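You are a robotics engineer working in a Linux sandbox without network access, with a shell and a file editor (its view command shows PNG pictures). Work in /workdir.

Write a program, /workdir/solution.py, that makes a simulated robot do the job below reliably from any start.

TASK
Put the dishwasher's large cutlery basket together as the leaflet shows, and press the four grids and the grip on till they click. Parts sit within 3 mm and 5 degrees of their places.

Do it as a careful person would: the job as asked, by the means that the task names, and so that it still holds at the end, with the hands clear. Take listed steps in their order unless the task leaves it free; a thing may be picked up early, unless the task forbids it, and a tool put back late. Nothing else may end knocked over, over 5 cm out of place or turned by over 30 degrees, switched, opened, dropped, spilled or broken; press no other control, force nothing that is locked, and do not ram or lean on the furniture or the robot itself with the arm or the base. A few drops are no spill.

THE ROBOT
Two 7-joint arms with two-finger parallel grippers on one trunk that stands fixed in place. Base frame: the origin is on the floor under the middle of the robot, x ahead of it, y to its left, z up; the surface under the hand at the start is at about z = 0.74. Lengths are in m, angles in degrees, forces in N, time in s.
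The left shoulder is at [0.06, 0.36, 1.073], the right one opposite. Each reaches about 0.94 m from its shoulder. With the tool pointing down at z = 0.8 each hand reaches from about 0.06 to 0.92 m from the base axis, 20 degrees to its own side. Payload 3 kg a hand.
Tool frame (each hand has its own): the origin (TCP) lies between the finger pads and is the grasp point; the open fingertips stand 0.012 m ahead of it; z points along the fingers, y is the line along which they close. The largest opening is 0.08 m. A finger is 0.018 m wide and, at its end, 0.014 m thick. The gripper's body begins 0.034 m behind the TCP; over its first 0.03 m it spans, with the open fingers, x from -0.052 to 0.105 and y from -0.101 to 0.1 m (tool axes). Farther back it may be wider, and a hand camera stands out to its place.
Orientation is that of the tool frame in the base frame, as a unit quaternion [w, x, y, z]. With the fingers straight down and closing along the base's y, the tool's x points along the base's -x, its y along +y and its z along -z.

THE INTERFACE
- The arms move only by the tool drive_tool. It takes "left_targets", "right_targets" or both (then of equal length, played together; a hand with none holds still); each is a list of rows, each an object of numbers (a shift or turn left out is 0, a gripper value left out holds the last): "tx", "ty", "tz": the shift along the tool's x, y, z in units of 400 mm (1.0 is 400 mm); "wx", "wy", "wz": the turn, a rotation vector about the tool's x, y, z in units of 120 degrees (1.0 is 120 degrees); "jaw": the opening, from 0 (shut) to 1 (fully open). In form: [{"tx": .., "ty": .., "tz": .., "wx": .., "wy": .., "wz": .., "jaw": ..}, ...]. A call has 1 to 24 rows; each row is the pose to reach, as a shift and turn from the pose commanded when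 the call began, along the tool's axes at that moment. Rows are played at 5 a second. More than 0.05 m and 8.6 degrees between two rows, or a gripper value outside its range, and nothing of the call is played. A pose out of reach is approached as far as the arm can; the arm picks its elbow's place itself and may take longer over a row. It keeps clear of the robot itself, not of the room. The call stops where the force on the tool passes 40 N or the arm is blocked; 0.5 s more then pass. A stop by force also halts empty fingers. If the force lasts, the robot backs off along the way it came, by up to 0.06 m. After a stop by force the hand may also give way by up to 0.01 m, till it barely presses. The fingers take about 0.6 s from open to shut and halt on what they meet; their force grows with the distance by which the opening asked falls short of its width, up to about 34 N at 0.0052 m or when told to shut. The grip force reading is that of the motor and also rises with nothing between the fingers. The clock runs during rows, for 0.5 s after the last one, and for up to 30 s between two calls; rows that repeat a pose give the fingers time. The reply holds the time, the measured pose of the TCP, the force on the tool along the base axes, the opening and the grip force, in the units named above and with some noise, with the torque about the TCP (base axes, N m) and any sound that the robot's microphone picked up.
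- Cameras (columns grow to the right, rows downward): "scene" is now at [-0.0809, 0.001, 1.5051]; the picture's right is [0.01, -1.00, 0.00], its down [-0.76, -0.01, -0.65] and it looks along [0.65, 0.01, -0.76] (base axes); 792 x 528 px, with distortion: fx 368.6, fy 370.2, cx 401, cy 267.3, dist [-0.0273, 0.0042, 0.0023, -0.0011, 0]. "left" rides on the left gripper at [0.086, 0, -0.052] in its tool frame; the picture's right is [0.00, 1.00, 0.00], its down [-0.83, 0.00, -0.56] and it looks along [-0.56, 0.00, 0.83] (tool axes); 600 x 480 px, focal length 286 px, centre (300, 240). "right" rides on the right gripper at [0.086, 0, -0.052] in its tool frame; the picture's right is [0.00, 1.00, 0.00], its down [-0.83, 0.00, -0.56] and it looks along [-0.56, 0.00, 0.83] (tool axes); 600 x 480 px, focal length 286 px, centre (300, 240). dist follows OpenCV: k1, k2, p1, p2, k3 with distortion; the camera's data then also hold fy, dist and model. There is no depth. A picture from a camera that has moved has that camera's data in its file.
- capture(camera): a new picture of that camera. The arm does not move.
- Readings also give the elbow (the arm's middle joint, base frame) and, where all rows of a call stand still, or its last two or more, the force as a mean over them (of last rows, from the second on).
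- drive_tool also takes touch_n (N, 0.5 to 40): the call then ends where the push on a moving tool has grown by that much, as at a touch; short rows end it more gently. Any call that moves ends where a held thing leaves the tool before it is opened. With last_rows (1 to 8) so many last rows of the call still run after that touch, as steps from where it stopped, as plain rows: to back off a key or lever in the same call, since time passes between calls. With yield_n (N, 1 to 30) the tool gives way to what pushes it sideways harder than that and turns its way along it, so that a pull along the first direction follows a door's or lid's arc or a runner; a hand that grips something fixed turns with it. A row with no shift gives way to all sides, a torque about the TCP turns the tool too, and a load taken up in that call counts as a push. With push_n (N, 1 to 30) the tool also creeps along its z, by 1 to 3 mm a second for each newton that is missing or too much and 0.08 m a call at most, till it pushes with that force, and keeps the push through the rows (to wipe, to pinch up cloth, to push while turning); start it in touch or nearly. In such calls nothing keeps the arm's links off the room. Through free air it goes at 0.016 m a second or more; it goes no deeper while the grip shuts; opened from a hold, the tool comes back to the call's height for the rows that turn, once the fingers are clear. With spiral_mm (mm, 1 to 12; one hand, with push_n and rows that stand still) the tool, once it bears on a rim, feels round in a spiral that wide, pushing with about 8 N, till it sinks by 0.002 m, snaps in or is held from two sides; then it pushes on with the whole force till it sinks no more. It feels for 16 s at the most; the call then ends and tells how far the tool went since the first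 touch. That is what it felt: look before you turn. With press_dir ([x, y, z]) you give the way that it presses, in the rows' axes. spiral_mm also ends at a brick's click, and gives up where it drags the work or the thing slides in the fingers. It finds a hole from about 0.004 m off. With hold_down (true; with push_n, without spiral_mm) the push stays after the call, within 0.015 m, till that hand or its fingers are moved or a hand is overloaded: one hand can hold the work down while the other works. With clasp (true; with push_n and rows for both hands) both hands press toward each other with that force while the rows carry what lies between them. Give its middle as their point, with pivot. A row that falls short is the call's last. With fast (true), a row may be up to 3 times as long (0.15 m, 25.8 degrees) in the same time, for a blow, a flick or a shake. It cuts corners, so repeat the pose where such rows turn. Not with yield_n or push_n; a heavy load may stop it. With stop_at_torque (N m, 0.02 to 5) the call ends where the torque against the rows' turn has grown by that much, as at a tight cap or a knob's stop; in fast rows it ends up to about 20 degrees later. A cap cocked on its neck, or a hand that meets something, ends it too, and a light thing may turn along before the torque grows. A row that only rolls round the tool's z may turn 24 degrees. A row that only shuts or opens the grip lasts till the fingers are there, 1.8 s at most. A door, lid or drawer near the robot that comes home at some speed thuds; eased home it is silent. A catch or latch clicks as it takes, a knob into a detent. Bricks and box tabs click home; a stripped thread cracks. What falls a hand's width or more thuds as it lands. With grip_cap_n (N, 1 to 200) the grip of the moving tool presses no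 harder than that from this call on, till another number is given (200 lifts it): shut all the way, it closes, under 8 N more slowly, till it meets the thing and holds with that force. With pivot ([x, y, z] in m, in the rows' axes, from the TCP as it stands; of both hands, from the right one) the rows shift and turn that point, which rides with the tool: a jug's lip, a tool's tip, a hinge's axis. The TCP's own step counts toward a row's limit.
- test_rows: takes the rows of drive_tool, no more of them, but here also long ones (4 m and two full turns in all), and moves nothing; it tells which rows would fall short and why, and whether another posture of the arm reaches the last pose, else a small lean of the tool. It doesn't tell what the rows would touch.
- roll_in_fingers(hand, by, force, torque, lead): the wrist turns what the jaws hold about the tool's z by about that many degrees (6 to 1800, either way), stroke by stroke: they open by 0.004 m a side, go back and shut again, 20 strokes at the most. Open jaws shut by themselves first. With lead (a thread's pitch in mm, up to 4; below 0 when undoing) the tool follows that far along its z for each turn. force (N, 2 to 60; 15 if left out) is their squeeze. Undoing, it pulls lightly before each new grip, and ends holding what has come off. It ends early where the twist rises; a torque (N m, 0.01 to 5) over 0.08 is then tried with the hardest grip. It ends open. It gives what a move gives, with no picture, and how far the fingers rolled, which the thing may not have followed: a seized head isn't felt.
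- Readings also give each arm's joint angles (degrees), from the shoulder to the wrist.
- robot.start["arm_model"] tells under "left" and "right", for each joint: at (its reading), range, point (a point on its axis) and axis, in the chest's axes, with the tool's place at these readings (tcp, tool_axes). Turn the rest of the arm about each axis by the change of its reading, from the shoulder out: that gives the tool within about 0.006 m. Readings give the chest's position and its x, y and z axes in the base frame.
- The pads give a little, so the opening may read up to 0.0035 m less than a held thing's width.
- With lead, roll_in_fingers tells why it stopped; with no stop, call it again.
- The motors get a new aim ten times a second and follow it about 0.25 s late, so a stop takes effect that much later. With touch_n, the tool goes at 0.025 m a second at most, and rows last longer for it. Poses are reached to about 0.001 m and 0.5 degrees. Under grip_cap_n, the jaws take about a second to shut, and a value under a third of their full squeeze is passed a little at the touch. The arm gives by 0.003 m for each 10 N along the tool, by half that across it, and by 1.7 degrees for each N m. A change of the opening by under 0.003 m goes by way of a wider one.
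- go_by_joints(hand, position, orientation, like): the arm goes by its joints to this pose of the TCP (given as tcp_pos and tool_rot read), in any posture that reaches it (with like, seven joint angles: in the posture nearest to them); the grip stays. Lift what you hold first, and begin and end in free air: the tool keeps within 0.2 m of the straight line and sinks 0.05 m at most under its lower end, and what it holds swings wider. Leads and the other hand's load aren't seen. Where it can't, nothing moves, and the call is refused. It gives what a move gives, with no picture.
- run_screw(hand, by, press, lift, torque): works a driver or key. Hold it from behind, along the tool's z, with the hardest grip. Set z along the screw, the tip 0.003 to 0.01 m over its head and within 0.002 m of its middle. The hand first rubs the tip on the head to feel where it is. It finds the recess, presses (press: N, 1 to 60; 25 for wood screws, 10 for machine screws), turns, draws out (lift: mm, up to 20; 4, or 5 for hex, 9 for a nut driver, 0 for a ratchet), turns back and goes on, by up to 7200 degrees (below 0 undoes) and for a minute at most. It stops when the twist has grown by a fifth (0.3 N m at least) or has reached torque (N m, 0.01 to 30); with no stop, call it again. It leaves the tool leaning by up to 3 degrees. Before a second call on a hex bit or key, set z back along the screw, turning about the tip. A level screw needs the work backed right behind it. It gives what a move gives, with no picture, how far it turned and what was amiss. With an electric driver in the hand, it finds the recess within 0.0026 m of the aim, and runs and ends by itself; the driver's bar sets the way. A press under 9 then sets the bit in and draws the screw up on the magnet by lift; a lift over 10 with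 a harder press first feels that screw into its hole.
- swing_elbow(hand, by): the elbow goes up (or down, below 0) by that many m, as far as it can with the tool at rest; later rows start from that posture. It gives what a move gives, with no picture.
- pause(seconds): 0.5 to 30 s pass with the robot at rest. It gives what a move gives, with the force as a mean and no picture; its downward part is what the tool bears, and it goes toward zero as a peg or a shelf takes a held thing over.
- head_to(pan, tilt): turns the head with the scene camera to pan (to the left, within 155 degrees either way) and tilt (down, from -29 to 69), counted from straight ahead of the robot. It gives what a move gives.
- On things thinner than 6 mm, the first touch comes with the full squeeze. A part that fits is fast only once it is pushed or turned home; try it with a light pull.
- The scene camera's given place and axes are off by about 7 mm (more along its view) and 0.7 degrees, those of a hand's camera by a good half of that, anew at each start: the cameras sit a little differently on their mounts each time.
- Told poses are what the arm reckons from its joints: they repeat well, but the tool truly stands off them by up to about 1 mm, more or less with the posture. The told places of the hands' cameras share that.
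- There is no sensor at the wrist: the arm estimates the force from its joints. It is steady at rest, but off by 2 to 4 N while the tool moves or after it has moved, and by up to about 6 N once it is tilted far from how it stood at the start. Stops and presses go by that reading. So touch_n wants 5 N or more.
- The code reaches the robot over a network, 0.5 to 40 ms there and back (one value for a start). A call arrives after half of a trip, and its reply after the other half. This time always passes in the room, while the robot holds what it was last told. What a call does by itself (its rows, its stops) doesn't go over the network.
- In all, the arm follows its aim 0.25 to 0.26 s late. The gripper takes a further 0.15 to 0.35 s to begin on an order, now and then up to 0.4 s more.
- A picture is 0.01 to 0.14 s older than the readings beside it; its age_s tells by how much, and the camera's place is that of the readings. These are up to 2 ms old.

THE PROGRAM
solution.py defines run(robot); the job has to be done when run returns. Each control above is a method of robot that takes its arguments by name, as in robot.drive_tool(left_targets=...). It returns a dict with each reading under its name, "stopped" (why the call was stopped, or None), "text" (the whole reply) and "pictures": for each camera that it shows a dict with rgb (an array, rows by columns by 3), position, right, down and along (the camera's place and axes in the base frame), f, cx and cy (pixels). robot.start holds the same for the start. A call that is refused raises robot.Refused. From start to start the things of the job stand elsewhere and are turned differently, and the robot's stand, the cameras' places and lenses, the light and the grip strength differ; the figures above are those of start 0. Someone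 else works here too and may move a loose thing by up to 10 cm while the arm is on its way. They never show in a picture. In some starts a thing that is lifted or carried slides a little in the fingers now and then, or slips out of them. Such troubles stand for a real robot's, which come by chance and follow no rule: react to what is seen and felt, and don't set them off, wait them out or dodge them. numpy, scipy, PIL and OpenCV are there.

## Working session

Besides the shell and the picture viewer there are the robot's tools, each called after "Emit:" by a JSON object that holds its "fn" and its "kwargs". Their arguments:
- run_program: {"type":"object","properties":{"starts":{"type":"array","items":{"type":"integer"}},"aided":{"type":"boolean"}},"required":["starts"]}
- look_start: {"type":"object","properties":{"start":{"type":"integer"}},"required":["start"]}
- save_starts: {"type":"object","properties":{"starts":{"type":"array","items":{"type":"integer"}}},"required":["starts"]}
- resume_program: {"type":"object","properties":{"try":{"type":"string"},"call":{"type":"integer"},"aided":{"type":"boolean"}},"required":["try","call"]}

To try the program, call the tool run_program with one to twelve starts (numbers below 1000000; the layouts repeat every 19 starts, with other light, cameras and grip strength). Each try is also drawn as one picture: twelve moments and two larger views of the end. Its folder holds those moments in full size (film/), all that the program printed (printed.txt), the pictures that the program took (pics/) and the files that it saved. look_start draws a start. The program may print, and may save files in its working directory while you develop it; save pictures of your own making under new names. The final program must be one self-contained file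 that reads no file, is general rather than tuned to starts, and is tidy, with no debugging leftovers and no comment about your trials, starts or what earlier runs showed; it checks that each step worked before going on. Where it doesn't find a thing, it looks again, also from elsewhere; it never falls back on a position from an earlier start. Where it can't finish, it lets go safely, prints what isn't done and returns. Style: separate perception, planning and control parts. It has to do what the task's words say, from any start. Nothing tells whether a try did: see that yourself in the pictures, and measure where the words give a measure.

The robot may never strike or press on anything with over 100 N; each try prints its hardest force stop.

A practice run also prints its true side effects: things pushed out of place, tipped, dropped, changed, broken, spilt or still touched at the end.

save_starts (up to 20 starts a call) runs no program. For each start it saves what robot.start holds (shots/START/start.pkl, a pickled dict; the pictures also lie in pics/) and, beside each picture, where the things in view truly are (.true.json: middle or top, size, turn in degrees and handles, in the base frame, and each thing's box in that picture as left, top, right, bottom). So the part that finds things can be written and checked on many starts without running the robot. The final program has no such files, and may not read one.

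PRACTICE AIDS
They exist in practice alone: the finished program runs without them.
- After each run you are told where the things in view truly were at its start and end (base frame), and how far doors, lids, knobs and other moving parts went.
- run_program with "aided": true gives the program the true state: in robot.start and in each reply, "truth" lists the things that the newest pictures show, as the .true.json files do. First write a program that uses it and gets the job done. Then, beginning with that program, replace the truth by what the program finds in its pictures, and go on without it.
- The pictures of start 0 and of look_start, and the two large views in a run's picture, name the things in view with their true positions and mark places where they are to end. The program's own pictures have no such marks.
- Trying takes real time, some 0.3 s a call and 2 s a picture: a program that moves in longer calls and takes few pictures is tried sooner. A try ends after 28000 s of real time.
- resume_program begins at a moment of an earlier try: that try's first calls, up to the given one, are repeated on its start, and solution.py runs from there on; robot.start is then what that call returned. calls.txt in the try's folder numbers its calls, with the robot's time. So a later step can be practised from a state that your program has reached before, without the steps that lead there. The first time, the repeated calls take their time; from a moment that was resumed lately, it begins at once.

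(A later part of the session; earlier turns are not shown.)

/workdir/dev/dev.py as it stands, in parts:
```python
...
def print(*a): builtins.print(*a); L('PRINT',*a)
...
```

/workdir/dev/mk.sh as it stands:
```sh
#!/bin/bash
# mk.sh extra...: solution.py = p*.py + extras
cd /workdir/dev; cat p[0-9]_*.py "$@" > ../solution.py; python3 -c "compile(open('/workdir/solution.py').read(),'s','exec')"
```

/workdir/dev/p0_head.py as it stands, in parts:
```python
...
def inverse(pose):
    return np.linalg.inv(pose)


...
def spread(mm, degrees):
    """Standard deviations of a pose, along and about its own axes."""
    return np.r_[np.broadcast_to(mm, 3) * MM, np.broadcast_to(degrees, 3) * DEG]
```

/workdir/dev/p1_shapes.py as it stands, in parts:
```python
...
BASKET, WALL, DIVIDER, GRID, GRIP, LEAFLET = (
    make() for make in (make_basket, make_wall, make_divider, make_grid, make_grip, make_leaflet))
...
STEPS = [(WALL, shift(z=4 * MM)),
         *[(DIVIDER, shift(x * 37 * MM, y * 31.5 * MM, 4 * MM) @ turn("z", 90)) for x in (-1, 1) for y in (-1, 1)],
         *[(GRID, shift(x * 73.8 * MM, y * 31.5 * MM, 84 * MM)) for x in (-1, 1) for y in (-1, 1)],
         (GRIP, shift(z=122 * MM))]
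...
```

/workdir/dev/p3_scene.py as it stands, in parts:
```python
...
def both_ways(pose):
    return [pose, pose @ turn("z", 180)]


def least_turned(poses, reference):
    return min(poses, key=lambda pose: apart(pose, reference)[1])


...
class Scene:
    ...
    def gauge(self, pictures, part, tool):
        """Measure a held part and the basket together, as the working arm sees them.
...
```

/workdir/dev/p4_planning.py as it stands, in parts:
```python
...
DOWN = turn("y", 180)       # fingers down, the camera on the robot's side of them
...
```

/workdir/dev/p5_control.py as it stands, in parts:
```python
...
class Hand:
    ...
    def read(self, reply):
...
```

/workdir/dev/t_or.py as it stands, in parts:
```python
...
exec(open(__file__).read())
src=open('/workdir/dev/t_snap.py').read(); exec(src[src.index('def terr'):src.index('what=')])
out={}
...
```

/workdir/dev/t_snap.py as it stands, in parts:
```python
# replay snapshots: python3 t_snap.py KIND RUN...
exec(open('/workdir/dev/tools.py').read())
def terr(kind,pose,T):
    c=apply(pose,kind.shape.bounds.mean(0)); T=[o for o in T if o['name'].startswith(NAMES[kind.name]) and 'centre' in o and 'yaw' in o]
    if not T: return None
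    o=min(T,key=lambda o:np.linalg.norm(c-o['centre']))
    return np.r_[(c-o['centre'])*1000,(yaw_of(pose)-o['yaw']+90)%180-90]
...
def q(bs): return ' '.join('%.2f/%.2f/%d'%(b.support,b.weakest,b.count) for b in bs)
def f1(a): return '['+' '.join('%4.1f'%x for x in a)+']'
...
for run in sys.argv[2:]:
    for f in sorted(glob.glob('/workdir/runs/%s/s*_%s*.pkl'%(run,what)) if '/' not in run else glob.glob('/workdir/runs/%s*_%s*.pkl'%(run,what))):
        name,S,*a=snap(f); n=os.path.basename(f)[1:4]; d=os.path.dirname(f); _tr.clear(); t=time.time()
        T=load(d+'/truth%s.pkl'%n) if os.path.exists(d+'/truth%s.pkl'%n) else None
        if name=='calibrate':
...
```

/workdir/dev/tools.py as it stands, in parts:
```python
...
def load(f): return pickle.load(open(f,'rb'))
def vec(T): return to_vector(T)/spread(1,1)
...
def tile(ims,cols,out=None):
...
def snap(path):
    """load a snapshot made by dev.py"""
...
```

View /workdir/pics/a.png

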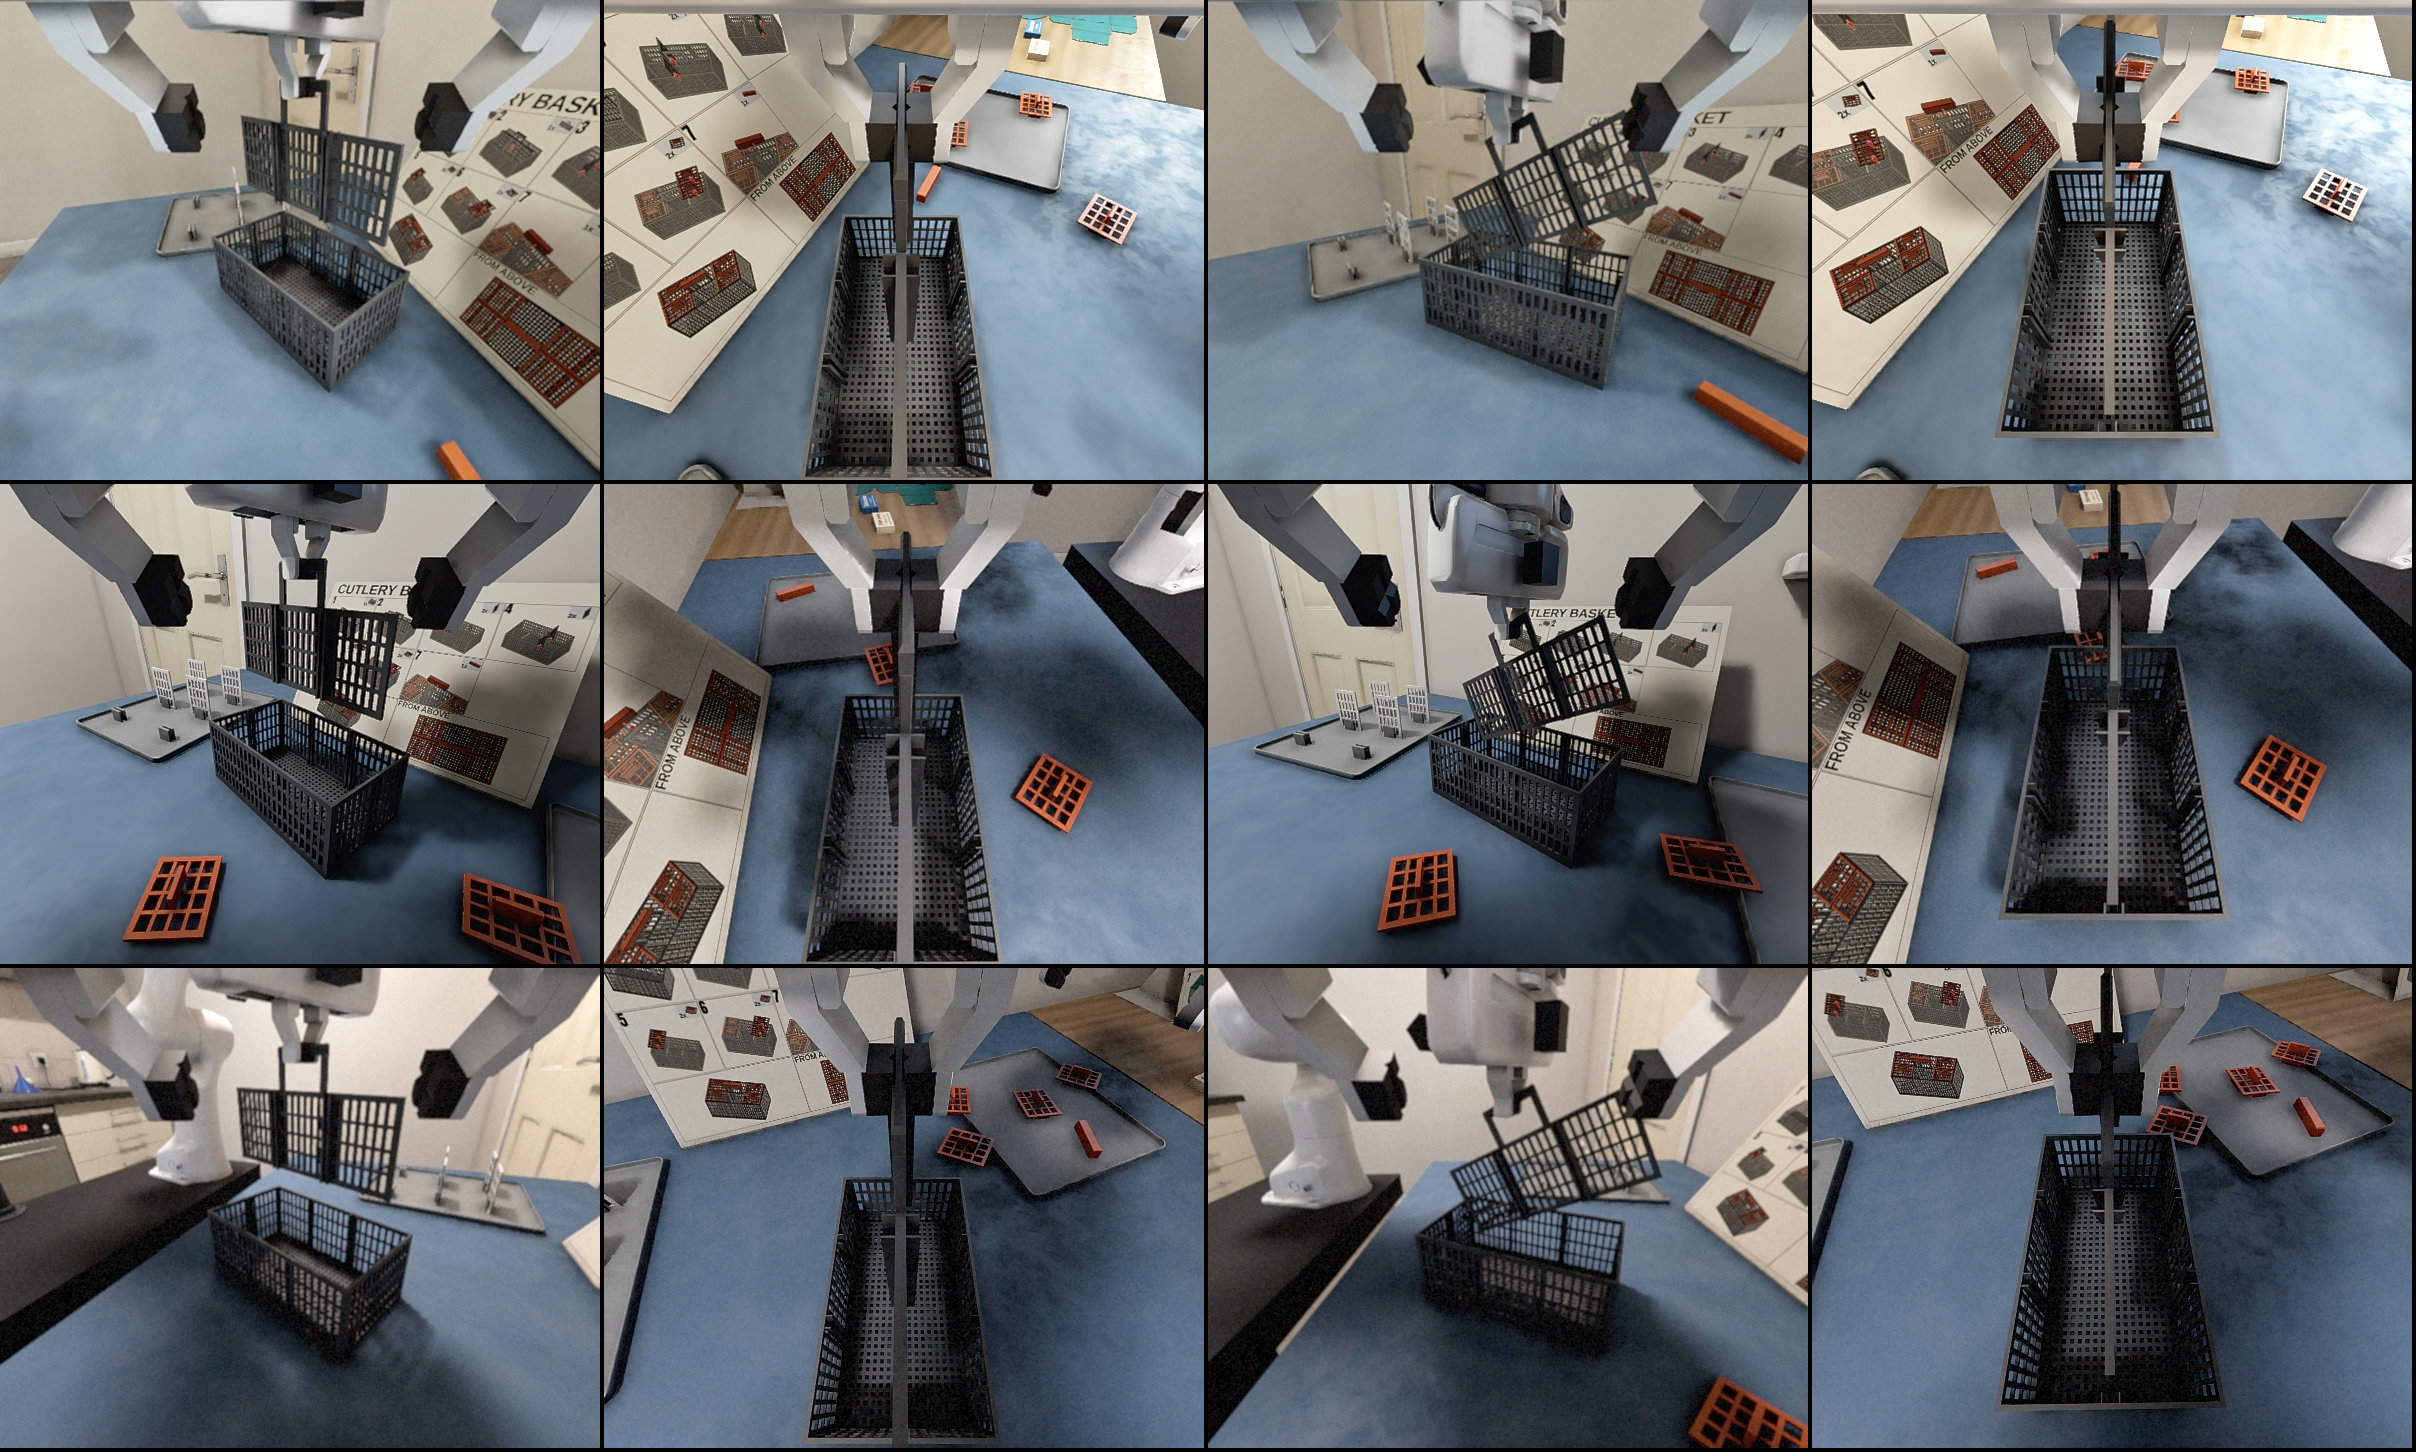

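```bash
cd /workdir/dev; cat > t_wall.py <<'E'
exec(open('/workdir/dev/tools.py').read())
src=open('/workdir/dev/t_snap.py').read(); exec(src[src.index('def terr'):src.index('what=')])
for run in sys.argv[1:]:
  for d in sorted(glob.glob('/workdir/runs/%s*'%run)):
    for f in sorted(glob.glob(d+'/s*_gauge.pkl'))[:1]:
        n=os.path.basename(f)[1:4]
        name,S,pics,part,tool=snap(f); T=load(d+'/truth%s.pkl'%n); p0=part.pose
        if part.kind is not WALL: continue
        r=S.gauge(pics,part,tool)
        if r is None: print(d,'None'); continue
        R=(tool@DOWN)[:3,:3]
        ew,eb=terr(WALL,part.pose,T),terr(BASKET,r,T); e=ew-eb
        for x in (e,ew,eb): x[:3]=R.T@x[:3]
        dv=vec(inverse(p0)@part.pose)
        print(os.path.basename(d)[-7:],n,'rel',f1(e),'wall',f1(ew),'bask',f1(eb),'inhand',f1(vec(inverse(tool@DOWN)@least_turned(both_ways(part.pose),tool@DOWN))),q(_last),'sd',f1((_last[-1].estimate.error/spread(1,1))[[0,4]]),flush=True)
E
export OMP_NUM_THREADS=1 OPENBLAS_NUM_THREADS=1; (python3 t_wall.py 023_ >/tmp/a.txt & python3 t_wall.py 016_ 025_ > /tmp/b.txt; wait); cat /tmp/a.txt /tmp/b.txt; grep -h "enter handle wall" ../runs/023_*/log.txt ../runs/016_*/log.txt
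```

```text
start57 054 rel [-0.1  0.1 -0.4 -0.3] wall [-0.2 -0.9 -0.3 -0.5] bask [-0.1 -1.1  0.1 -0.2] inhand [-1.2  1.9 -124.6  0.8 -0.3 -0.2] 0.84/0.79/1055 0.91/0.56/485 sd [ 0.3  0.1]
start58 054 rel [ 0.7  0.5 -0.4  0.1] wall [ 0.6 -0.3 -0.9  0.1] bask [-0.1 -0.8 -0.5  0.0] inhand [ 1.6  0.3 -124.3 -0.0 -0.2 -0.0] 0.82/0.81/1051 0.87/0.12/561 sd [ 0.2  0.1]
start59 054 rel [-0.2  0.5 -0.0 -0.6] wall [ 1.6  0.6 -0.3 -0.3] bask [ 1.8  0.1 -0.2  0.3] inhand [ 2.4  0.3 -124.5  0.0 -0.3 -0.4] 0.79/0.75/988 0.88/0.38/559 sd [ 0.2  0.1]
start61 062 rel [-0.2  0.2  0.1  0.0] wall [-0.8 -0.4 -0.2 -0.1] bask [-0.6 -0.5 -0.2 -0.1] inhand [-1.5 -0.2 -122.7 -0.1  0.2 -0.0] 0.73/0.71/911 0.84/0.28/460 sd [ 0.3  0.1]
start65 058 rel [-1.2 -0.1 -0.5  0.5] wall [-0.0 -0.1 -0.9 -0.1] bask [ 1.2  0.0 -0.4 -0.6] inhand [-18.5  0.4 -123.4  0.0  7.8 -0.2] 0.80/0.75/988 0.88/0.42/495 sd [ 0.3  0.1]
start66 054 rel [-0.8 -0.3 -0.1  0.2] wall [-0.5 -0.1 -0.4  0.2] bask [ 0.2  0.2 -0.3 -0.1] inhand [-0.3  0.2 -125.0  0.1 -0.2  0.1] 0.86/0.83/1103 0.93/0.70/673 sd [ 0.2  0.1]
start67 074 rel [-0.6  0.4 -0.5 -0.4] wall [ 0.2 -0.4 -0.7 -0.4] bask [ 0.7 -0.9 -0.2 -0.0] inhand [-18.7 -0.1 -124.1 -0.1  7.9 -0.2] 0.76/0.71/948 0.92/0.78/513 sd [ 0.2  0.1]
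start69 059 rel [-0.3 -0.3 -0.4  0.0] wall [-0.6  0.4 -1.0  0.3] bask [-0.3  0.8 -0.6  0.3] inhand [ 1.1  0.3 -124.1 -0.1 -0.7  0.2] 0.81/0.77/1026 0.89/0.76/479 sd [ 0.3  0.1]
start71 062 rel [-0.8  2.1 -1.1  0.2] wall [-2.0  1.1 -1.3  0.3] bask [-1.2 -1.0 -0.2  0.1] inhand [-1.5  0.2 -124.7 -0.4 -0.3  0.3] 0.82/0.80/987 0.87/0.30/466 sd [ 0.2  0.1]
start72 054 rel [-1.7  0.3 -0.5 -0.1] wall [-1.0 -0.3 -0.7  0.5] bask [ 0.7 -0.6 -0.1  0.5] inhand [-0.3 -0.4 -124.3  0.0 -0.4  0.2] 0.83/0.76/1065 0.82/0.29/353 sd [ 0.3  0.1]
start73 054 rel [ 0.1  0.1 -0.1 -0.6] wall [ 0.7  1.1 -0.6 -0.4] bask [ 0.6  1.0 -0.6  0.2] inhand [ 0.9  1.5 -124.3  0.0  0.0  0.5] 0.82/0.79/1058 0.90/0.40/511 sd [ 0.2  0.1]
start75 055 rel [-0.3 -0.4 -1.0 -0.4] wall [-1.4 -0.4 -1.1  0.1] bask [-1.1 -0.0 -0.1  0.5] inhand [-1.0  0.3 -125.5  0.2 -0.5 -0.1] 0.80/0.74/1001 0.86/0.81/498 sd [ 0.3  0.1]
start41 054 rel [ 0.3  0.7 -0.7  0.1] wall [-0.6  0.5 -0.7  0.2] bask [-0.9 -0.2 -0.0  0.1] inhand [-1.2  1.0 -125.3  0.1  0.0 -0.1] 0.79/0.76/1023 0.86/0.61/485 sd [ 0.2  0.1]
start43 054 rel [-0.8  0.3 -1.3 -0.0] wall [-1.0 -0.5 -1.6  0.1] bask [-0.2 -0.8 -0.3  0.1] inhand [-0.4 -0.0 -125.0  0.1 -0.4  0.1] 0.81/0.79/1060 0.84/0.32/457 sd [ 0.2  0.1]
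start44 054 rel [ 1.4 -0.5 -0.5 -0.5] wall [ 1.8  0.9 -1.1 -0.3] bask [ 0.4  1.4 -0.6  0.2] inhand [ 1.0  1.1 -126.2  0.3  0.3 -0.3] 0.84/0.80/1156 0.87/0.59/472 sd [ 0.2  0.1]
start45 054 rel [-0.8 -0.3 -1.2  0.3] wall [-2.3 -0.6 -0.2  0.2] bask [-1.5 -0.3  1.0 -0.1] inhand [-1.7 -1.1 -128.0 -0.1  0.0  0.1] 0.85/0.81/1120 0.85/0.34/533 sd [ 0.2  0.1]
start46 054 rel [-1.7  0.6 -1.1 -0.0] wall [-1.3  0.6 -1.3 -0.3] bask [ 0.3 -0.0 -0.1 -0.2] inhand [-1.4 -0.6 -125.0 -0.5 -0.0  0.1] 0.81/0.75/1038 0.86/0.25/536 sd [ 0.2  0.1]
start47 054 rel [-0.8 -0.2 -0.1  0.1] wall [-0.6  0.2 -0.2  0.1] bask [ 0.2  0.4 -0.0  0.0] inhand [ 0.5  0.1 -125.2  0.0 -0.2  0.1] 0.85/0.83/1121 0.88/0.28/629 sd [ 0.2  0.1]
start49 055 rel [-0.5 -0.5 -0.9  0.8] wall [-0.7 -0.2 -0.8  0.4] bask [-0.2  0.4  0.1 -0.4] inhand [ 0.1  2.0 -124.9  1.0 -0.4 -0.3] 0.85/0.80/1097 0.80/0.19/432 sd [ 0.3  0.1]
start50 062 rel [-0.3 -1.1  0.3 -0.3] wall [-1.9 -0.5 -0.5  0.4] bask [-1.6  0.6 -0.7  0.6] inhand [-0.4 -0.6 -124.3 -0.2 -0.1  0.2] 0.78/0.70/970 0.86/0.64/472 sd [ 0.3  0.1]
start51 054 rel [-0.1 -0.2  0.0  0.6] wall [-1.0 -0.3 -0.2  0.5] bask [-0.9 -0.0 -0.2 -0.1] inhand [-2.1  0.3 -125.5 -0.1  0.4  0.5] 0.88/0.88/1117 0.90/0.60/523 sd [ 0.2  0.1]
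start53 054 rel [-1.6  0.2 -1.5 -0.2] wall [-0.8 -0.3 -1.9  0.2] bask [ 0.8 -0.5 -0.4  0.5] inhand [-1.3 -0.5 -124.7 -0.1  0.0  0.0] 0.81/0.79/1090 0.78/0.25/345 sd [ 0.2  0.1]
start54 054 rel [ 0.5 -0.1 -0.7 -0.0] wall [ 0.5 -0.4 -1.3  0.2] bask [-0.1 -0.4 -0.6  0.2] inhand [ 0.1 -0.1 -123.6  0.1 -0.0 -0.2] 0.81/0.77/1008 0.92/0.51/552 sd [ 0.2  0.1]
start55 055 rel [-1.3  0.9 -1.2  0.3] wall [-1.5  0.2 -1.3  0.7] bask [-0.3 -0.6 -0.1  0.4] inhand [ 0.3 -0.6 -124.6 -0.3 -0.9  0.2] 0.86/0.86/1081 0.86/0.71/274 sd [ 0.2  0.1]
start80 054 rel [ 0.3  0.8 -0.9  0.4] wall [-0.6 -0.0 -1.0  0.5] bask [-1.0 -0.8 -0.1  0.1] inhand [-0.5 -0.2 -123.2 -0.1 -0.2  0.3] 0.81/0.77/1078 0.81/0.23/460 sd [ 0.2  0.1]
  > enter handle wall True [-0.47 -0.87  0.92  0.15 -0.17 -0.06]
  > enter handle wall True [-0.56  0.1   0.82  0.17  0.08 -0.1 ]
  > enter handle wall True [-0.04 -0.96  0.23 -0.04 -0.02  0.13]
  > enter handle wall True [-0.38  1.09 -1.07 -0.11  0.01 -0.02]
  > enter handle wall True [-0.01  0.17  0.67 -0.33 -0.07 -0.02]
  > enter handle wall True [-0.34  0.11  0.24  0.19  0.04 -0.12]
  > enter handle wall True [ 0.07  0.24  0.91 -0.25 -0.06 -0.01]
  > enter handle wall True [-0.35  0.15  0.38  0.12 -0.27 -0.01]
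  > enter handle wall True [-0.59  1.06  0.59 -0.26 -0.29  0.28]
  > enter handle wall True [ 0.02  0.51  0.93 -0.29 -0.04  0.08]
  > enter handle wall True [-0.41 -0.59  0.68  0.19  0.14  0.08]
  > enter handle wall True [ 0.08  0.45  1.24 -0.07 -0.23  0.27]
  > enter handle wall True [-0.45  0.08  0.94  0.07 -0.25  0.41]
  > enter handle wall True [-0.73  0.34  1.07 -0.09 -0.25  0.01]
  > enter handle wall True [-0.01 -0.71  1.05  0.18  0.03  0.06]
  > enter handle wall True [-0.64  0.52  0.92 -0.47  0.13  0.09]
  > enter handle wall True [-0.32  0.25  0.42 -0.18  0.27  0.03]
  > enter handle wall True [ 0.1   0.33  0.74 -0.2   0.16 -0.1 ]
  > enter handle wall True [-0.27  0.95  0.76  0.1  -0.15  0.07]
  > enter handle wall True [-0.14  0.55 -0.35  0.01  0.06 -0.32]
  > enter handle wall True [-1.2  -0.04  0.36 -0.17 -0.15 -0.24]
  > enter handle wall True [-0.25 -0.4   0.18  0.27 -0.32 -0.26]
  > enter handle wall True [ 1.34 -0.69  0.36 -0.02  0.09  0.11]
  > enter handle wall True [ 0.04  0.39  0.89 -0.1  -0.18  0.15]
```

```bash
cd /workdir/dev; cat > e11.py <<'E'

# ---- wall only ----
del STEPS[1:]
E
./mk.sh dev.py e11.py; echo ok
```

```text
ok
```

Emit:
{"fn": "run_program", "kwargs": {"starts": [88,91,119], "aided": true}}

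```text
start 88: the program ran to its end; ended at 174 s after 70 calls; force stops 0; side effects: none; picture: runs/027_start88/film.png
truly, at the start (base frame, m): large cutlery basket middle [0.75, 0.207, 0.786], turned -68.0 degrees; handle wall middle [0.625, 0.528, 0.808], turned -96.0 degrees; small divider middle [0.724, 0.573, 0.788], turned -96.0 degrees; small divider middle [0.714, 0.464, 0.788], turned -96.0 degrees; small divider middle [0.819, 0.564, 0.788], turned -96.0 degrees; small divider middle [0.808, 0.454, 0.788], turned -96.0 degrees; spoon grid middle [0.81, -0.175, 0.756], turned 104.0 degrees; spoon grid middle [0.894, -0.284, 0.757], turned -166.0 degrees; spoon grid middle [0.538, -0.073, 0.752], turned -109.0 degrees; spoon grid middle [0.677, -0.329, 0.758], turned 97.0 degrees; handle grip middle [0.803, -0.037, 0.748], turned -92.0 degrees; parts tray middle [0.729, 0.517, 0.754], turned -96.0 degrees; parts tray middle [0.775, -0.225, 0.746], turned -90.0 degrees
truly, at the end (base frame, m): large cutlery basket middle [0.75, 0.207, 0.786], turned -68.0 degrees; handle wall middle [0.75, 0.206, 0.808], turned 112.0 degrees; small divider middle [0.725, 0.573, 0.788], turned -96.0 degrees; small divider middle [0.714, 0.464, 0.788], turned -96.0 degrees; small divider middle [0.819, 0.564, 0.788], turned -96.0 degrees; small divider middle [0.808, 0.454, 0.788], turned -96.0 degrees; spoon grid middle [0.81, -0.175, 0.756], turned 104.0 degrees; spoon grid middle [0.894, -0.284, 0.757], turned -166.0 degrees; spoon grid middle [0.538, -0.073, 0.752], turned -109.0 degrees; spoon grid middle [0.677, -0.329, 0.758], turned 97.0 degrees; handle grip middle [0.803, -0.037, 0.748], turned -92.0 degrees
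The basket is put together.
calls 70 pics 17 sim 174 real 268 cpu 86 blocked 0

start 91: the program ran to its end; ended at 151 s after 65 calls; force stops 0; side effects: none; picture: runs/027_start91/film.png
truly, at the start (base frame, m): large cutlery basket middle [0.654, 0.111, 0.786], turned -98.0 degrees; handle wall middle [0.599, 0.456, 0.808], turned -81.0 degrees; small divider middle [0.684, 0.526, 0.788], turned -81.0 degrees; small divider middle [0.702, 0.417, 0.788], turned -81.0 degrees; small divider middle [0.778, 0.541, 0.788], turned -81.0 degrees; small divider middle [0.795, 0.432, 0.788], turned -81.0 degrees; spoon grid middle [0.59, -0.261, 0.756], turned 15.0 degrees; spoon grid middle [0.475, 0.097, 0.752], turned 43.0 degrees; spoon grid middle [0.643, -0.134, 0.756], turned -78.0 degrees; spoon grid middle [0.599, -0.348, 0.756], turned -87.0 degrees; handle grip middle [0.803, -0.351, 0.752], turned -156.0 degrees; parts tray middle [0.703, 0.473, 0.754], turned -81.0 degrees; parts tray middle [0.692, -0.286, 0.746], turned -87.0 degrees
truly, at the end (base frame, m): large cutlery basket middle [0.654, 0.109, 0.786], turned -97.0 degrees; handle wall middle [0.654, 0.109, 0.808], turned -97.0 degrees; small divider middle [0.684, 0.526, 0.788], turned -81.0 degrees; small divider middle [0.702, 0.417, 0.788], turned -81.0 degrees; small divider middle [0.778, 0.541, 0.788], turned -81.0 degrees; small divider middle [0.795, 0.432, 0.788], turned -81.0 degrees; spoon grid middle [0.59, -0.261, 0.756], turned 15.0 degrees; spoon grid middle [0.475, 0.097, 0.752], turned 43.0 degrees; spoon grid middle [0.643, -0.134, 0.756], turned -78.0 degrees; spoon grid middle [0.599, -0.348, 0.756], turned -87.0 degrees; handle grip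 middle [0.803, -0.351, 0.752], turned -156.0 degrees; dish soap bar middle [0.605, -0.65, 0.748], turned -87.0 degrees
The basket is put together.
calls 65 pics 17 sim 151 real 237 cpu 71 blocked 0

start 119: the program ran to its end; ended at 165 s after 65 calls; force stops 0; side effects: none; picture: runs/027_start119/film.png
truly, at the start (base frame, m): large cutlery basket middle [0.463, 0.021, 0.786], turned -24.0 degrees; handle wall middle [0.566, 0.428, 0.808], turned -97.0 degrees; small divider middle [0.668, 0.471, 0.788], turned -97.0 degrees; small divider middle [0.653, 0.362, 0.788], turned -97.0 degrees; small divider middle [0.762, 0.458, 0.788], turned -97.0 degrees; small divider middle [0.748, 0.349, 0.788], turned -97.0 degrees; spoon grid middle [0.688, -0.338, 0.756], turned 164.0 degrees; spoon grid middle [0.756, -0.205, 0.758], turned 152.0 degrees; spoon grid middle [0.646, -0.169, 0.755], turned -141.0 degrees; spoon grid middle [0.72, -0.463, 0.758], turned -145.0 degrees; handle grip middle [0.581, -0.354, 0.752], turned 155.0 degrees; parts tray middle [0.683, -0.334, 0.746], turned -91.0 degrees
truly, at the end (base frame, m): large cutlery basket middle [0.464, 0.019, 0.786], turned -24.0 degrees; handle wall middle [0.464, 0.02, 0.808], turned 156.0 degrees; small divider middle [0.668, 0.471, 0.788], turned -97.0 degrees; small divider middle [0.654, 0.362, 0.788], turned -97.0 degrees; small divider middle [0.762, 0.458, 0.788], turned -97.0 degrees; small divider middle [0.748, 0.349, 0.788], turned -97.0 degrees; spoon grid middle [0.688, -0.338, 0.756], turned 164.0 degrees; spoon grid middle [0.756, -0.205, 0.758], turned 152.0 degrees; spoon grid middle [0.646, -0.169, 0.755], turned -141.0 degrees; spoon grid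 middle [0.72, -0.463, 0.758], turned -145.0 degrees; handle grip middle [0.581, -0.354, 0.752], turned 155.0 degrees; dish soap bar middle [0.605, -0.7, 0.748], turned -87.0 degrees
The basket is put together.
calls 65 pics 17 sim 165 real 262 cpu 90 blocked 0
```

```bash
cd /workdir/dev; ./mk.sh; cmp ../solution.py solution_026.py && echo restored; python3 t_wall.py 027_; for s in 88 91 119; do grep -E "calibrate" ../runs/027_start$s/log.txt | cut -c1-170;  grep -A14 "> gauge" ../runs/027_start$s/log.txt | cut -c1-170 | head -12; done
```

```text
restored
tart119 054 rel [-0.8  1.3 -1.0 -0.1] wall [-0.2 -0.3 -1.0  0.0] bask [ 0.7 -1.5  0.0  0.1] inhand [ 0.1 -0.0 -125.3 -0.2 -0.4 -0.2] 0.78/0.71/981 0.84/0.28/454 sd [ 0.2  0.1]
start88 059 rel [ 0.1  0.3 -0.3 -0.6] wall [ 0.4  0.1 -0.7 -0.3] bask [ 0.3 -0.3 -0.4  0.3] inhand [-0.5 -0.3 -124.5 -0.2 -0.0  0.1] 0.83/0.79/1031 0.85/0.44/454 sd [ 0.2  0.1]
start91 054 rel [-1.8 -0.9 -1.2 -0.4] wall [-1.0 -1.3 -1.4  0.0] bask [ 0.8 -0.4 -0.2  0.4] inhand [-0.5 -0.1 -125.6  0.2 -0.6 -0.1] 0.80/0.76/1029 0.89/0.68/381 sd [ 0.2  0.1]
  > calibrate 7.5s True [ 2.35 -0.6  -4.15  0.17  0.05  0.3 ] 0.79/0.74/2118 basket [750.6 207.1 740. ] yaw 112.0 lean 0.0 err [0.6 0.1 0. ] -0.0
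  > calibrate 8.7s True [-1.34  2.27 -4.26 -0.15  0.05 -0.27] 0.84/0.82/2447 basket [750.3 206.6 740. ] yaw 112.3 lean 0.0 err [ 0.3 -0.4  0. ] 0.3
  > gauge 6.5s True 0.83/0.79/1031 0.85/0.44/454 sway [ 0.32 -1.79 -2.59 -0.15  0.05 -0.05]
        basket [749.9 206.6 740. ] yaw 112.3 lean 0.0 err [-0.1 -0.4  0. ] 0.3
        handle wall [748.6 205.6 891.3] yaw -68.3 lean 0.6 err [ 0.2 -0.4 -0.7] -0.3
  > enter correction [-0.94 -0.41 -0.    0.55  0.25  0.64]
   61 l t=154 n=12 p=[750.  206.9 964.1] y=-68 l=0 F=[-1.  1. -0.] g=3.4 T8 [ 32  36 -24  16  62]
   62 l t=159 n=21 p=[750.6 205.1 868.5] y=-68 l=1 F=[1. 1. 1.] g=3.4 T8 stopped in row 21 (left hand): the force on the tool changed by as much as was asked; the command
  > enter handle wall True [-1.15  0.37 -0.35 -0.37 -0.1   0.22]
   63 l t=160 n=1 p=[750.6 205.1 868.5] y=-68 l=1 F=[0. 1. 1.] g=19.4  [ 31  44 -23  20  52]
   64 l t=162 n=3 p=[750.5 205.4 928.8] y=-68 l=1 F=[ 1.  0. -1.] g=19.4  [ 31  38 -24  17  57]
   65 pic right
   66 pic left
      track basket [-0.02 -1.37 -1.16  0.21  0.34 -0.18] 0.80/0.80/457
  > calibrate 8.4s True [-0.04 -3.55 -2.09 -0.01 -0.11 -0.43] 0.83/0.81/2694 basket [654.3 110.2 740. ] yaw 82.3 lean 0.0 err [ 0.3 -0.8  0. ] 0.3
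  > calibrate 9.2s True [ 0.51 -0.2  -0.69  0.32 -0.05 -0.18] 0.85/0.84/2862 basket [653.4 110.3 740. ] yaw 82.4 lean 0.0 err [-0.6 -0.7  0. ] 0.4
  > gauge 5.9s True 0.80/0.76/1029 0.89/0.68/381 sway [ 0.09  0.85  0.84  0.07  0.04 -0.08]
        basket [653.4 110.2 740. ] yaw 82.4 lean 0.0 err [-0.6 -0.8  0. ] 0.4
        handle wall [653.3 109.9 892.6] yaw 82.0 lean 1.2 err [-1.1  1.2 -1.4] 0.0
  > enter correction [ 1.76 -1.4   0.02 -0.6  -0.94  0.37]
   56 l t=130 n=12 p=[654.4 108.9 965.4] y=-97 l=0 F=[-0.  2.  2.] g=3.4 T8 [ 45  25 -25  12  55]
   57 l t=136 n=21 p=[654.6 108.6 868.3] y=-97 l=0 F=[1. 1. 1.] g=3.4 T8 stopped in row 21 (left hand): the force on the tool changed by as much as was asked; the command
  > enter handle wall True [ 0.12  0.74  1.1   0.02 -0.09 -0.2 ]
   58 l t=137 n=1 p=[654.6 108.6 868.3] y=-97 l=0 F=[1. 1. 0.] g=19.4  [ 43  34 -22  17  45]
   59 l t=138 n=3 p=[653.8 108.6 927.8] y=-97 l=0 F=[ 1.  1. -0.] g=19.4  [ 44  28 -24  14  51]
   60 pic right
   61 pic left
      track basket [-1.85 -1.08 -0.12  0.2   0.09  0.2 ] 0.74/0.74/425
  > calibrate 9.0s True [ 2.25 -1.2  -2.16 -0.35 -0.3   0.26] 0.76/0.71/2409 basket [464.1  19.8 740. ] yaw 156.4 lean 0.0 err [ 1.1 -1.2  0. ] 0.4
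  > calibrate 9.8s True [-1.6  -1.31 -2.64  0.13  0.06  0.31] 0.86/0.83/3070 basket [463.   19.7 740. ] yaw 156.0 lean 0.0 err [ 0.  -1.3  0. ] 0.0
  > gauge 6.7s True 0.78/0.71/981 0.84/0.28/454 sway [ 1.65 -0.43 -1.2   0.04 -0.06  0.21]
        basket [463.   19.4 740. ] yaw 156.1 lean 0.0 err [ 0.  -1.6  0. ] 0.1
        handle wall [464.   19.6 892. ] yaw -24.0 lean 0.3 err [-0.3 -0.2 -1. ] 0.0
  > enter correction [-0.18  0.94  0.    0.15 -0.29  0.07]
   56 l t=133 n=12 p=[463.4  18.5 965.5] y=-24 l=1 F=[1. 0. 3.] g=3.4 T8 [16  5 24 -4 47]
   57 l t=138 n=21 p=[463.9  18.1 868.2] y=-24 l=0 F=[2. 2. 5.] g=3.4 T8 stopped in row 21 (left hand): the force on the tool changed by as much as was asked; the command
  > enter handle wall True [-0.53 -0.33  1.11  0.08 -0.04 -0.07]
   58 l t=139 n=1 p=[463.7  18.5 868.1] y=-24 l=0 F=[1. 0. 4.] g=19.5  [ 18  17  21 -11  34]
   59 l t=140 n=3 p=[462.8  18.5 928.1] y=-24 l=0 F=[-0.  0.  2.] g=19.5  [17  9 23 -6 41]
   60 pic right
   61 pic left
      track basket [-1.57 -1.52  0.13 -0.32  0.03  0.58] 0.65/0.65/319
```

```bash
cd /workdir/dev; sed -n '/== step 9/,$p' ../runs/023_start75/log.txt | cut -c1-175 | head -40; for s in 94 118; do ls ../runs/026_start$s/pics/*.png | xargs -n1 basename | sed 's/.png//' | tail -n +42 | tr '\n' ' '; echo; done; tail -n 75 ../runs/026_start94/calls.txt | awk '{printf "%s:%s:%s ", $1,$2,substr($4,1,4)}'
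```

```text
== step 9 grip call 287 real 1232 cpu 163
   289 r t=510 n=19 p=[ 434.1 -379.5 1064.9] y=-0 l=10 F=[ 0.  0. -0.] g=79.5  [  8 -37 -11  -8  51]
   290 pic right
  > detect 0.9s grip
        grip [ 817.  -480.9  741.8] yaw 124.1 lean 2.3 err [ 0.8 -4.2 -2.2] 0.1
   292 r t=514 n=11 p=[ 719.1 -462.8  938.1] y=-10 l=5 F=[-2. -1. -0.] g=79.5  [  4  27 -15   9  46]
   293 pic right
      track grip [ 1.95 -1.7  -1.   -1.31 -1.14  0.29] 0.87/0.87/115
  > confirm 0.2s True grip [ 817.4 -478.3  740.9] yaw 124.5 lean 4.0 err [ 1.1 -1.8 -3.2] 0.5
   295 r t=516 n=8 p=[ 816.7 -479.6  817.1] y=-56 l=4 F=[-1. -0. -1.] g=79.5  [  1  59 -16  22  56]
   296 pic right
      track grip [-0.02  0.77  0.61  2.45  0.86 -0.83] 0.88/0.84/221
  > confirm 0.5s True grip [ 816.7 -478.8  741.4] yaw 123.6 lean 1.5 err [ 0.7 -2.  -2.6] -0.4
   298 r t=518 n=2 p=[ 817.4 -479.5  803.8] y=-57 l=1 F=[0. 0. 1.] g=34.0  [  2  62 -18  20  57]
   299 r t=521 n=9 p=[ 816.8 -478.8  763.9] y=-56 l=2 F=[ 1. -0.  1.] g=34.0 T8 stopped in row 9 (right hand): the force on the tool changed by as much as was asked; the comma
   300 r t=522 n=3 p=[ 816.  -479.5  823.3] y=-56 l=2 F=[-0. -0. -0.] g=34.0  [  2  60 -17  19  59]
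PRINT Trying again: the fingers didn't get hold of the grip.
== step 9 grip call 300 real 1261 cpu 165
   302 r t=526 n=20 p=[ 782.7 -571.6  937.9] y=70 l=5 F=[ 0.  1. -1.] g=79.6  [-20  46   5   2  64]
   303 pic right
      track grip [ 2.15 -1.42 -1.27 -1.19  3.34 -1.65] 0.87/0.87/117
  > confirm 0.2s True grip [ 816.7 -476.2  740.2] yaw 121.9 lean 3.1 err [-0.7  0.9 -3.8] -2.1
   305 r t=529 n=9 p=[ 816.4 -475.6  816.9] y=122 l=3 F=[-1. -1.  1.] g=79.6  [-16  57  11 -12  51]
   306 pic right
      track grip [-2.09  1.33  2.66 -2.47 -1.97  1.21] 0.82/0.82/206
  > confirm 0.6s True grip [ 816.5 -478.7  742.9] yaw 123.2 lean 4.7 err [-1.  -2.  -1.1] -0.8
   308 r t=531 n=2 p=[ 815.5 -480.   803.8] y=123 l=4 F=[-1. -0.  1.] g=33.8  [-18  58  13 -10  49]
   309 r t=533 n=9 p=[ 816.  -479.1  761. ] y=123 l=5 F=[-3. -1.  5.] g=33.4 T8 [-18  63  12 -11  46]
   310 r t=534 n=1 p=[ 816.4 -478.9  761.6] y=124 l=5 F=[ 1. -0.  5.] g=13.3  [-18  63  12 -11  46]
   311 r t=535 n=3 p=[ 815.5 -479.5  799. ] y=123 l=5 F=[0. 1. 1.] g=13.3  [-18  59  13 -11  49]
   313 r t=540 n=23 p=[544.5  23.8 910.6] y=113 l=1 F=[-0.  0.  1.] g=13.3  [ 18  25  22 -14  45]
   315 l t=542 n=4 p=[ 608.1  203.  1055.5] y=-110 l=25 F=[-2. -0.  2.] g=79.6  [ 42   9 -35  32  70]
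   316 pic left
   317 pic right
      track basket [ 1.39 -1.78  0.59  0.31 -0.65  0.08] 0.77/0.77/237
      track basket [-2.46  1.22 -1.21 -0.01  0.23 -0.21] 0.71/0.71/236
      track grip [ 1.73  0.47 -1.62  0.62 -0.23  0.56] 0.89/0.85/111
  > gauge 2.8s True 0.72/0.71/488 0.83/0.76/104 sway [-0.84 -1.26  2.14 -0.19  0.02  0.36]
        basket [543.3  22.6 740. ] yaw 113.2 lean 0.0 err [-0.7 -1.4  0. ] -0.8
        grip [542.9  25.1 890.9] yaw 113.4 lean 0.3 err [-1.2 -1.  -2.1] -0.6
186_right 187_left 194_right 195_left 198_right 201_right 204_right 207_right 221_left 222_right 230_right 234_right 245_left 246_right 256_right 259_right 273_left 274_right 278_left 279_right 288_right 291_right 301_right 304_right 307_right 318_left 319_right 328_right 331_right 334_right 341_right 344_right 352_right 355_right 362_right 365_right 376_left 377_right 
194_right 195_left 198_right 199_left 206_right 207_left 210_right 213_right 216_right 220_right 235_left 236_right 245_right 248_right 259_left 260_right 271_left 274_left 285_right 286_left 289_right 295_right 296_left 299_right 305_right 306_left 309_right 314_right 315_left 319_right 324_right 325_left 329_right 334_right 335_left 338_right 342_right 345_right 351_right 352_left 355_right 361_right 362_left 370_right 373_right 377_right 380_left 383_left 393_right 394_left 402_right 405_left 409_left 420_right 425_left 428_left 438_right 439_left 
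273:483.0:test 274:484.4:driv 275:486.8:driv 276:487.9:driv 277:489.0:driv 278:489.0:test 279:492.5:driv 280:492.6:test 281:493.7:driv 282:493.7:capt 283:493.7:capt 284:505.9:test 285:508.8:driv 286:511.8:driv 287:512.9:driv 288:514.0:driv 289:514.0:test 290:517.8:driv 291:517.8:capt 292:519.0:test 293:522.4:driv 294:522.4:capt 295:522.7:test 296:524.8:driv 297:524.8:capt 298:525.4:test 299:526.8:driv 300:529.4:driv 301:531.2:driv 302:531.2:test 303:535.8:driv 304:535.8:capt 305:536.1:test 306:538.4:driv 307:538.4:capt 308:539.1:test 309:540.5:driv 310:543.2:driv 311:544.3:driv 312:544.4:test 313:549.1:driv 314:549.1:capt 315:549.4:test 316:551.5:driv 317:551.5:capt 318:552.1:test 319:553.5:driv 320:556.1:driv 321:557.2:driv 322:557.3:test 323:561.8:driv 324:561.8:capt 325:562.1:test 326:564.4:driv 327:564.4:capt 328:565.1:test 329:566.5:driv 330:568.8:driv 331:569.9:driv 332:571.0:driv 333:571.1:test 334:576.2:driv 335:576.2:test 336:577.5:driv 337:577.5:capt 338:577.5:capt 339:591.9:test 340:593.2:driv 341:596.3:driv 342:597.4:driv 343:598.5:driv 344:598.5:test 345:602.8:driv 346:602.9:test 347:607.2:driv 
```

```bash
cd /workdir/dev; python3 - <<'E'
from tools import *
ims=[]
for s,ns in ((94,'331_right 334_right 365_right 377_right'),(118,'285_right 286_left 324_right 325_left 361_right 362_left 393_right 394_left 402_right 405_left 409_left 428_left')):
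    d='/workdir/runs/026_start%d/pics/'%s
    ims+=[np.ascontiguousarray((255*(cv2.imread(d+n+'.png')/255.)**0.7).astype(np.uint8)[::-1,::-1]) for n in ns.split()]
tile(ims,4,'a')
E
```

```text
(no output)
```

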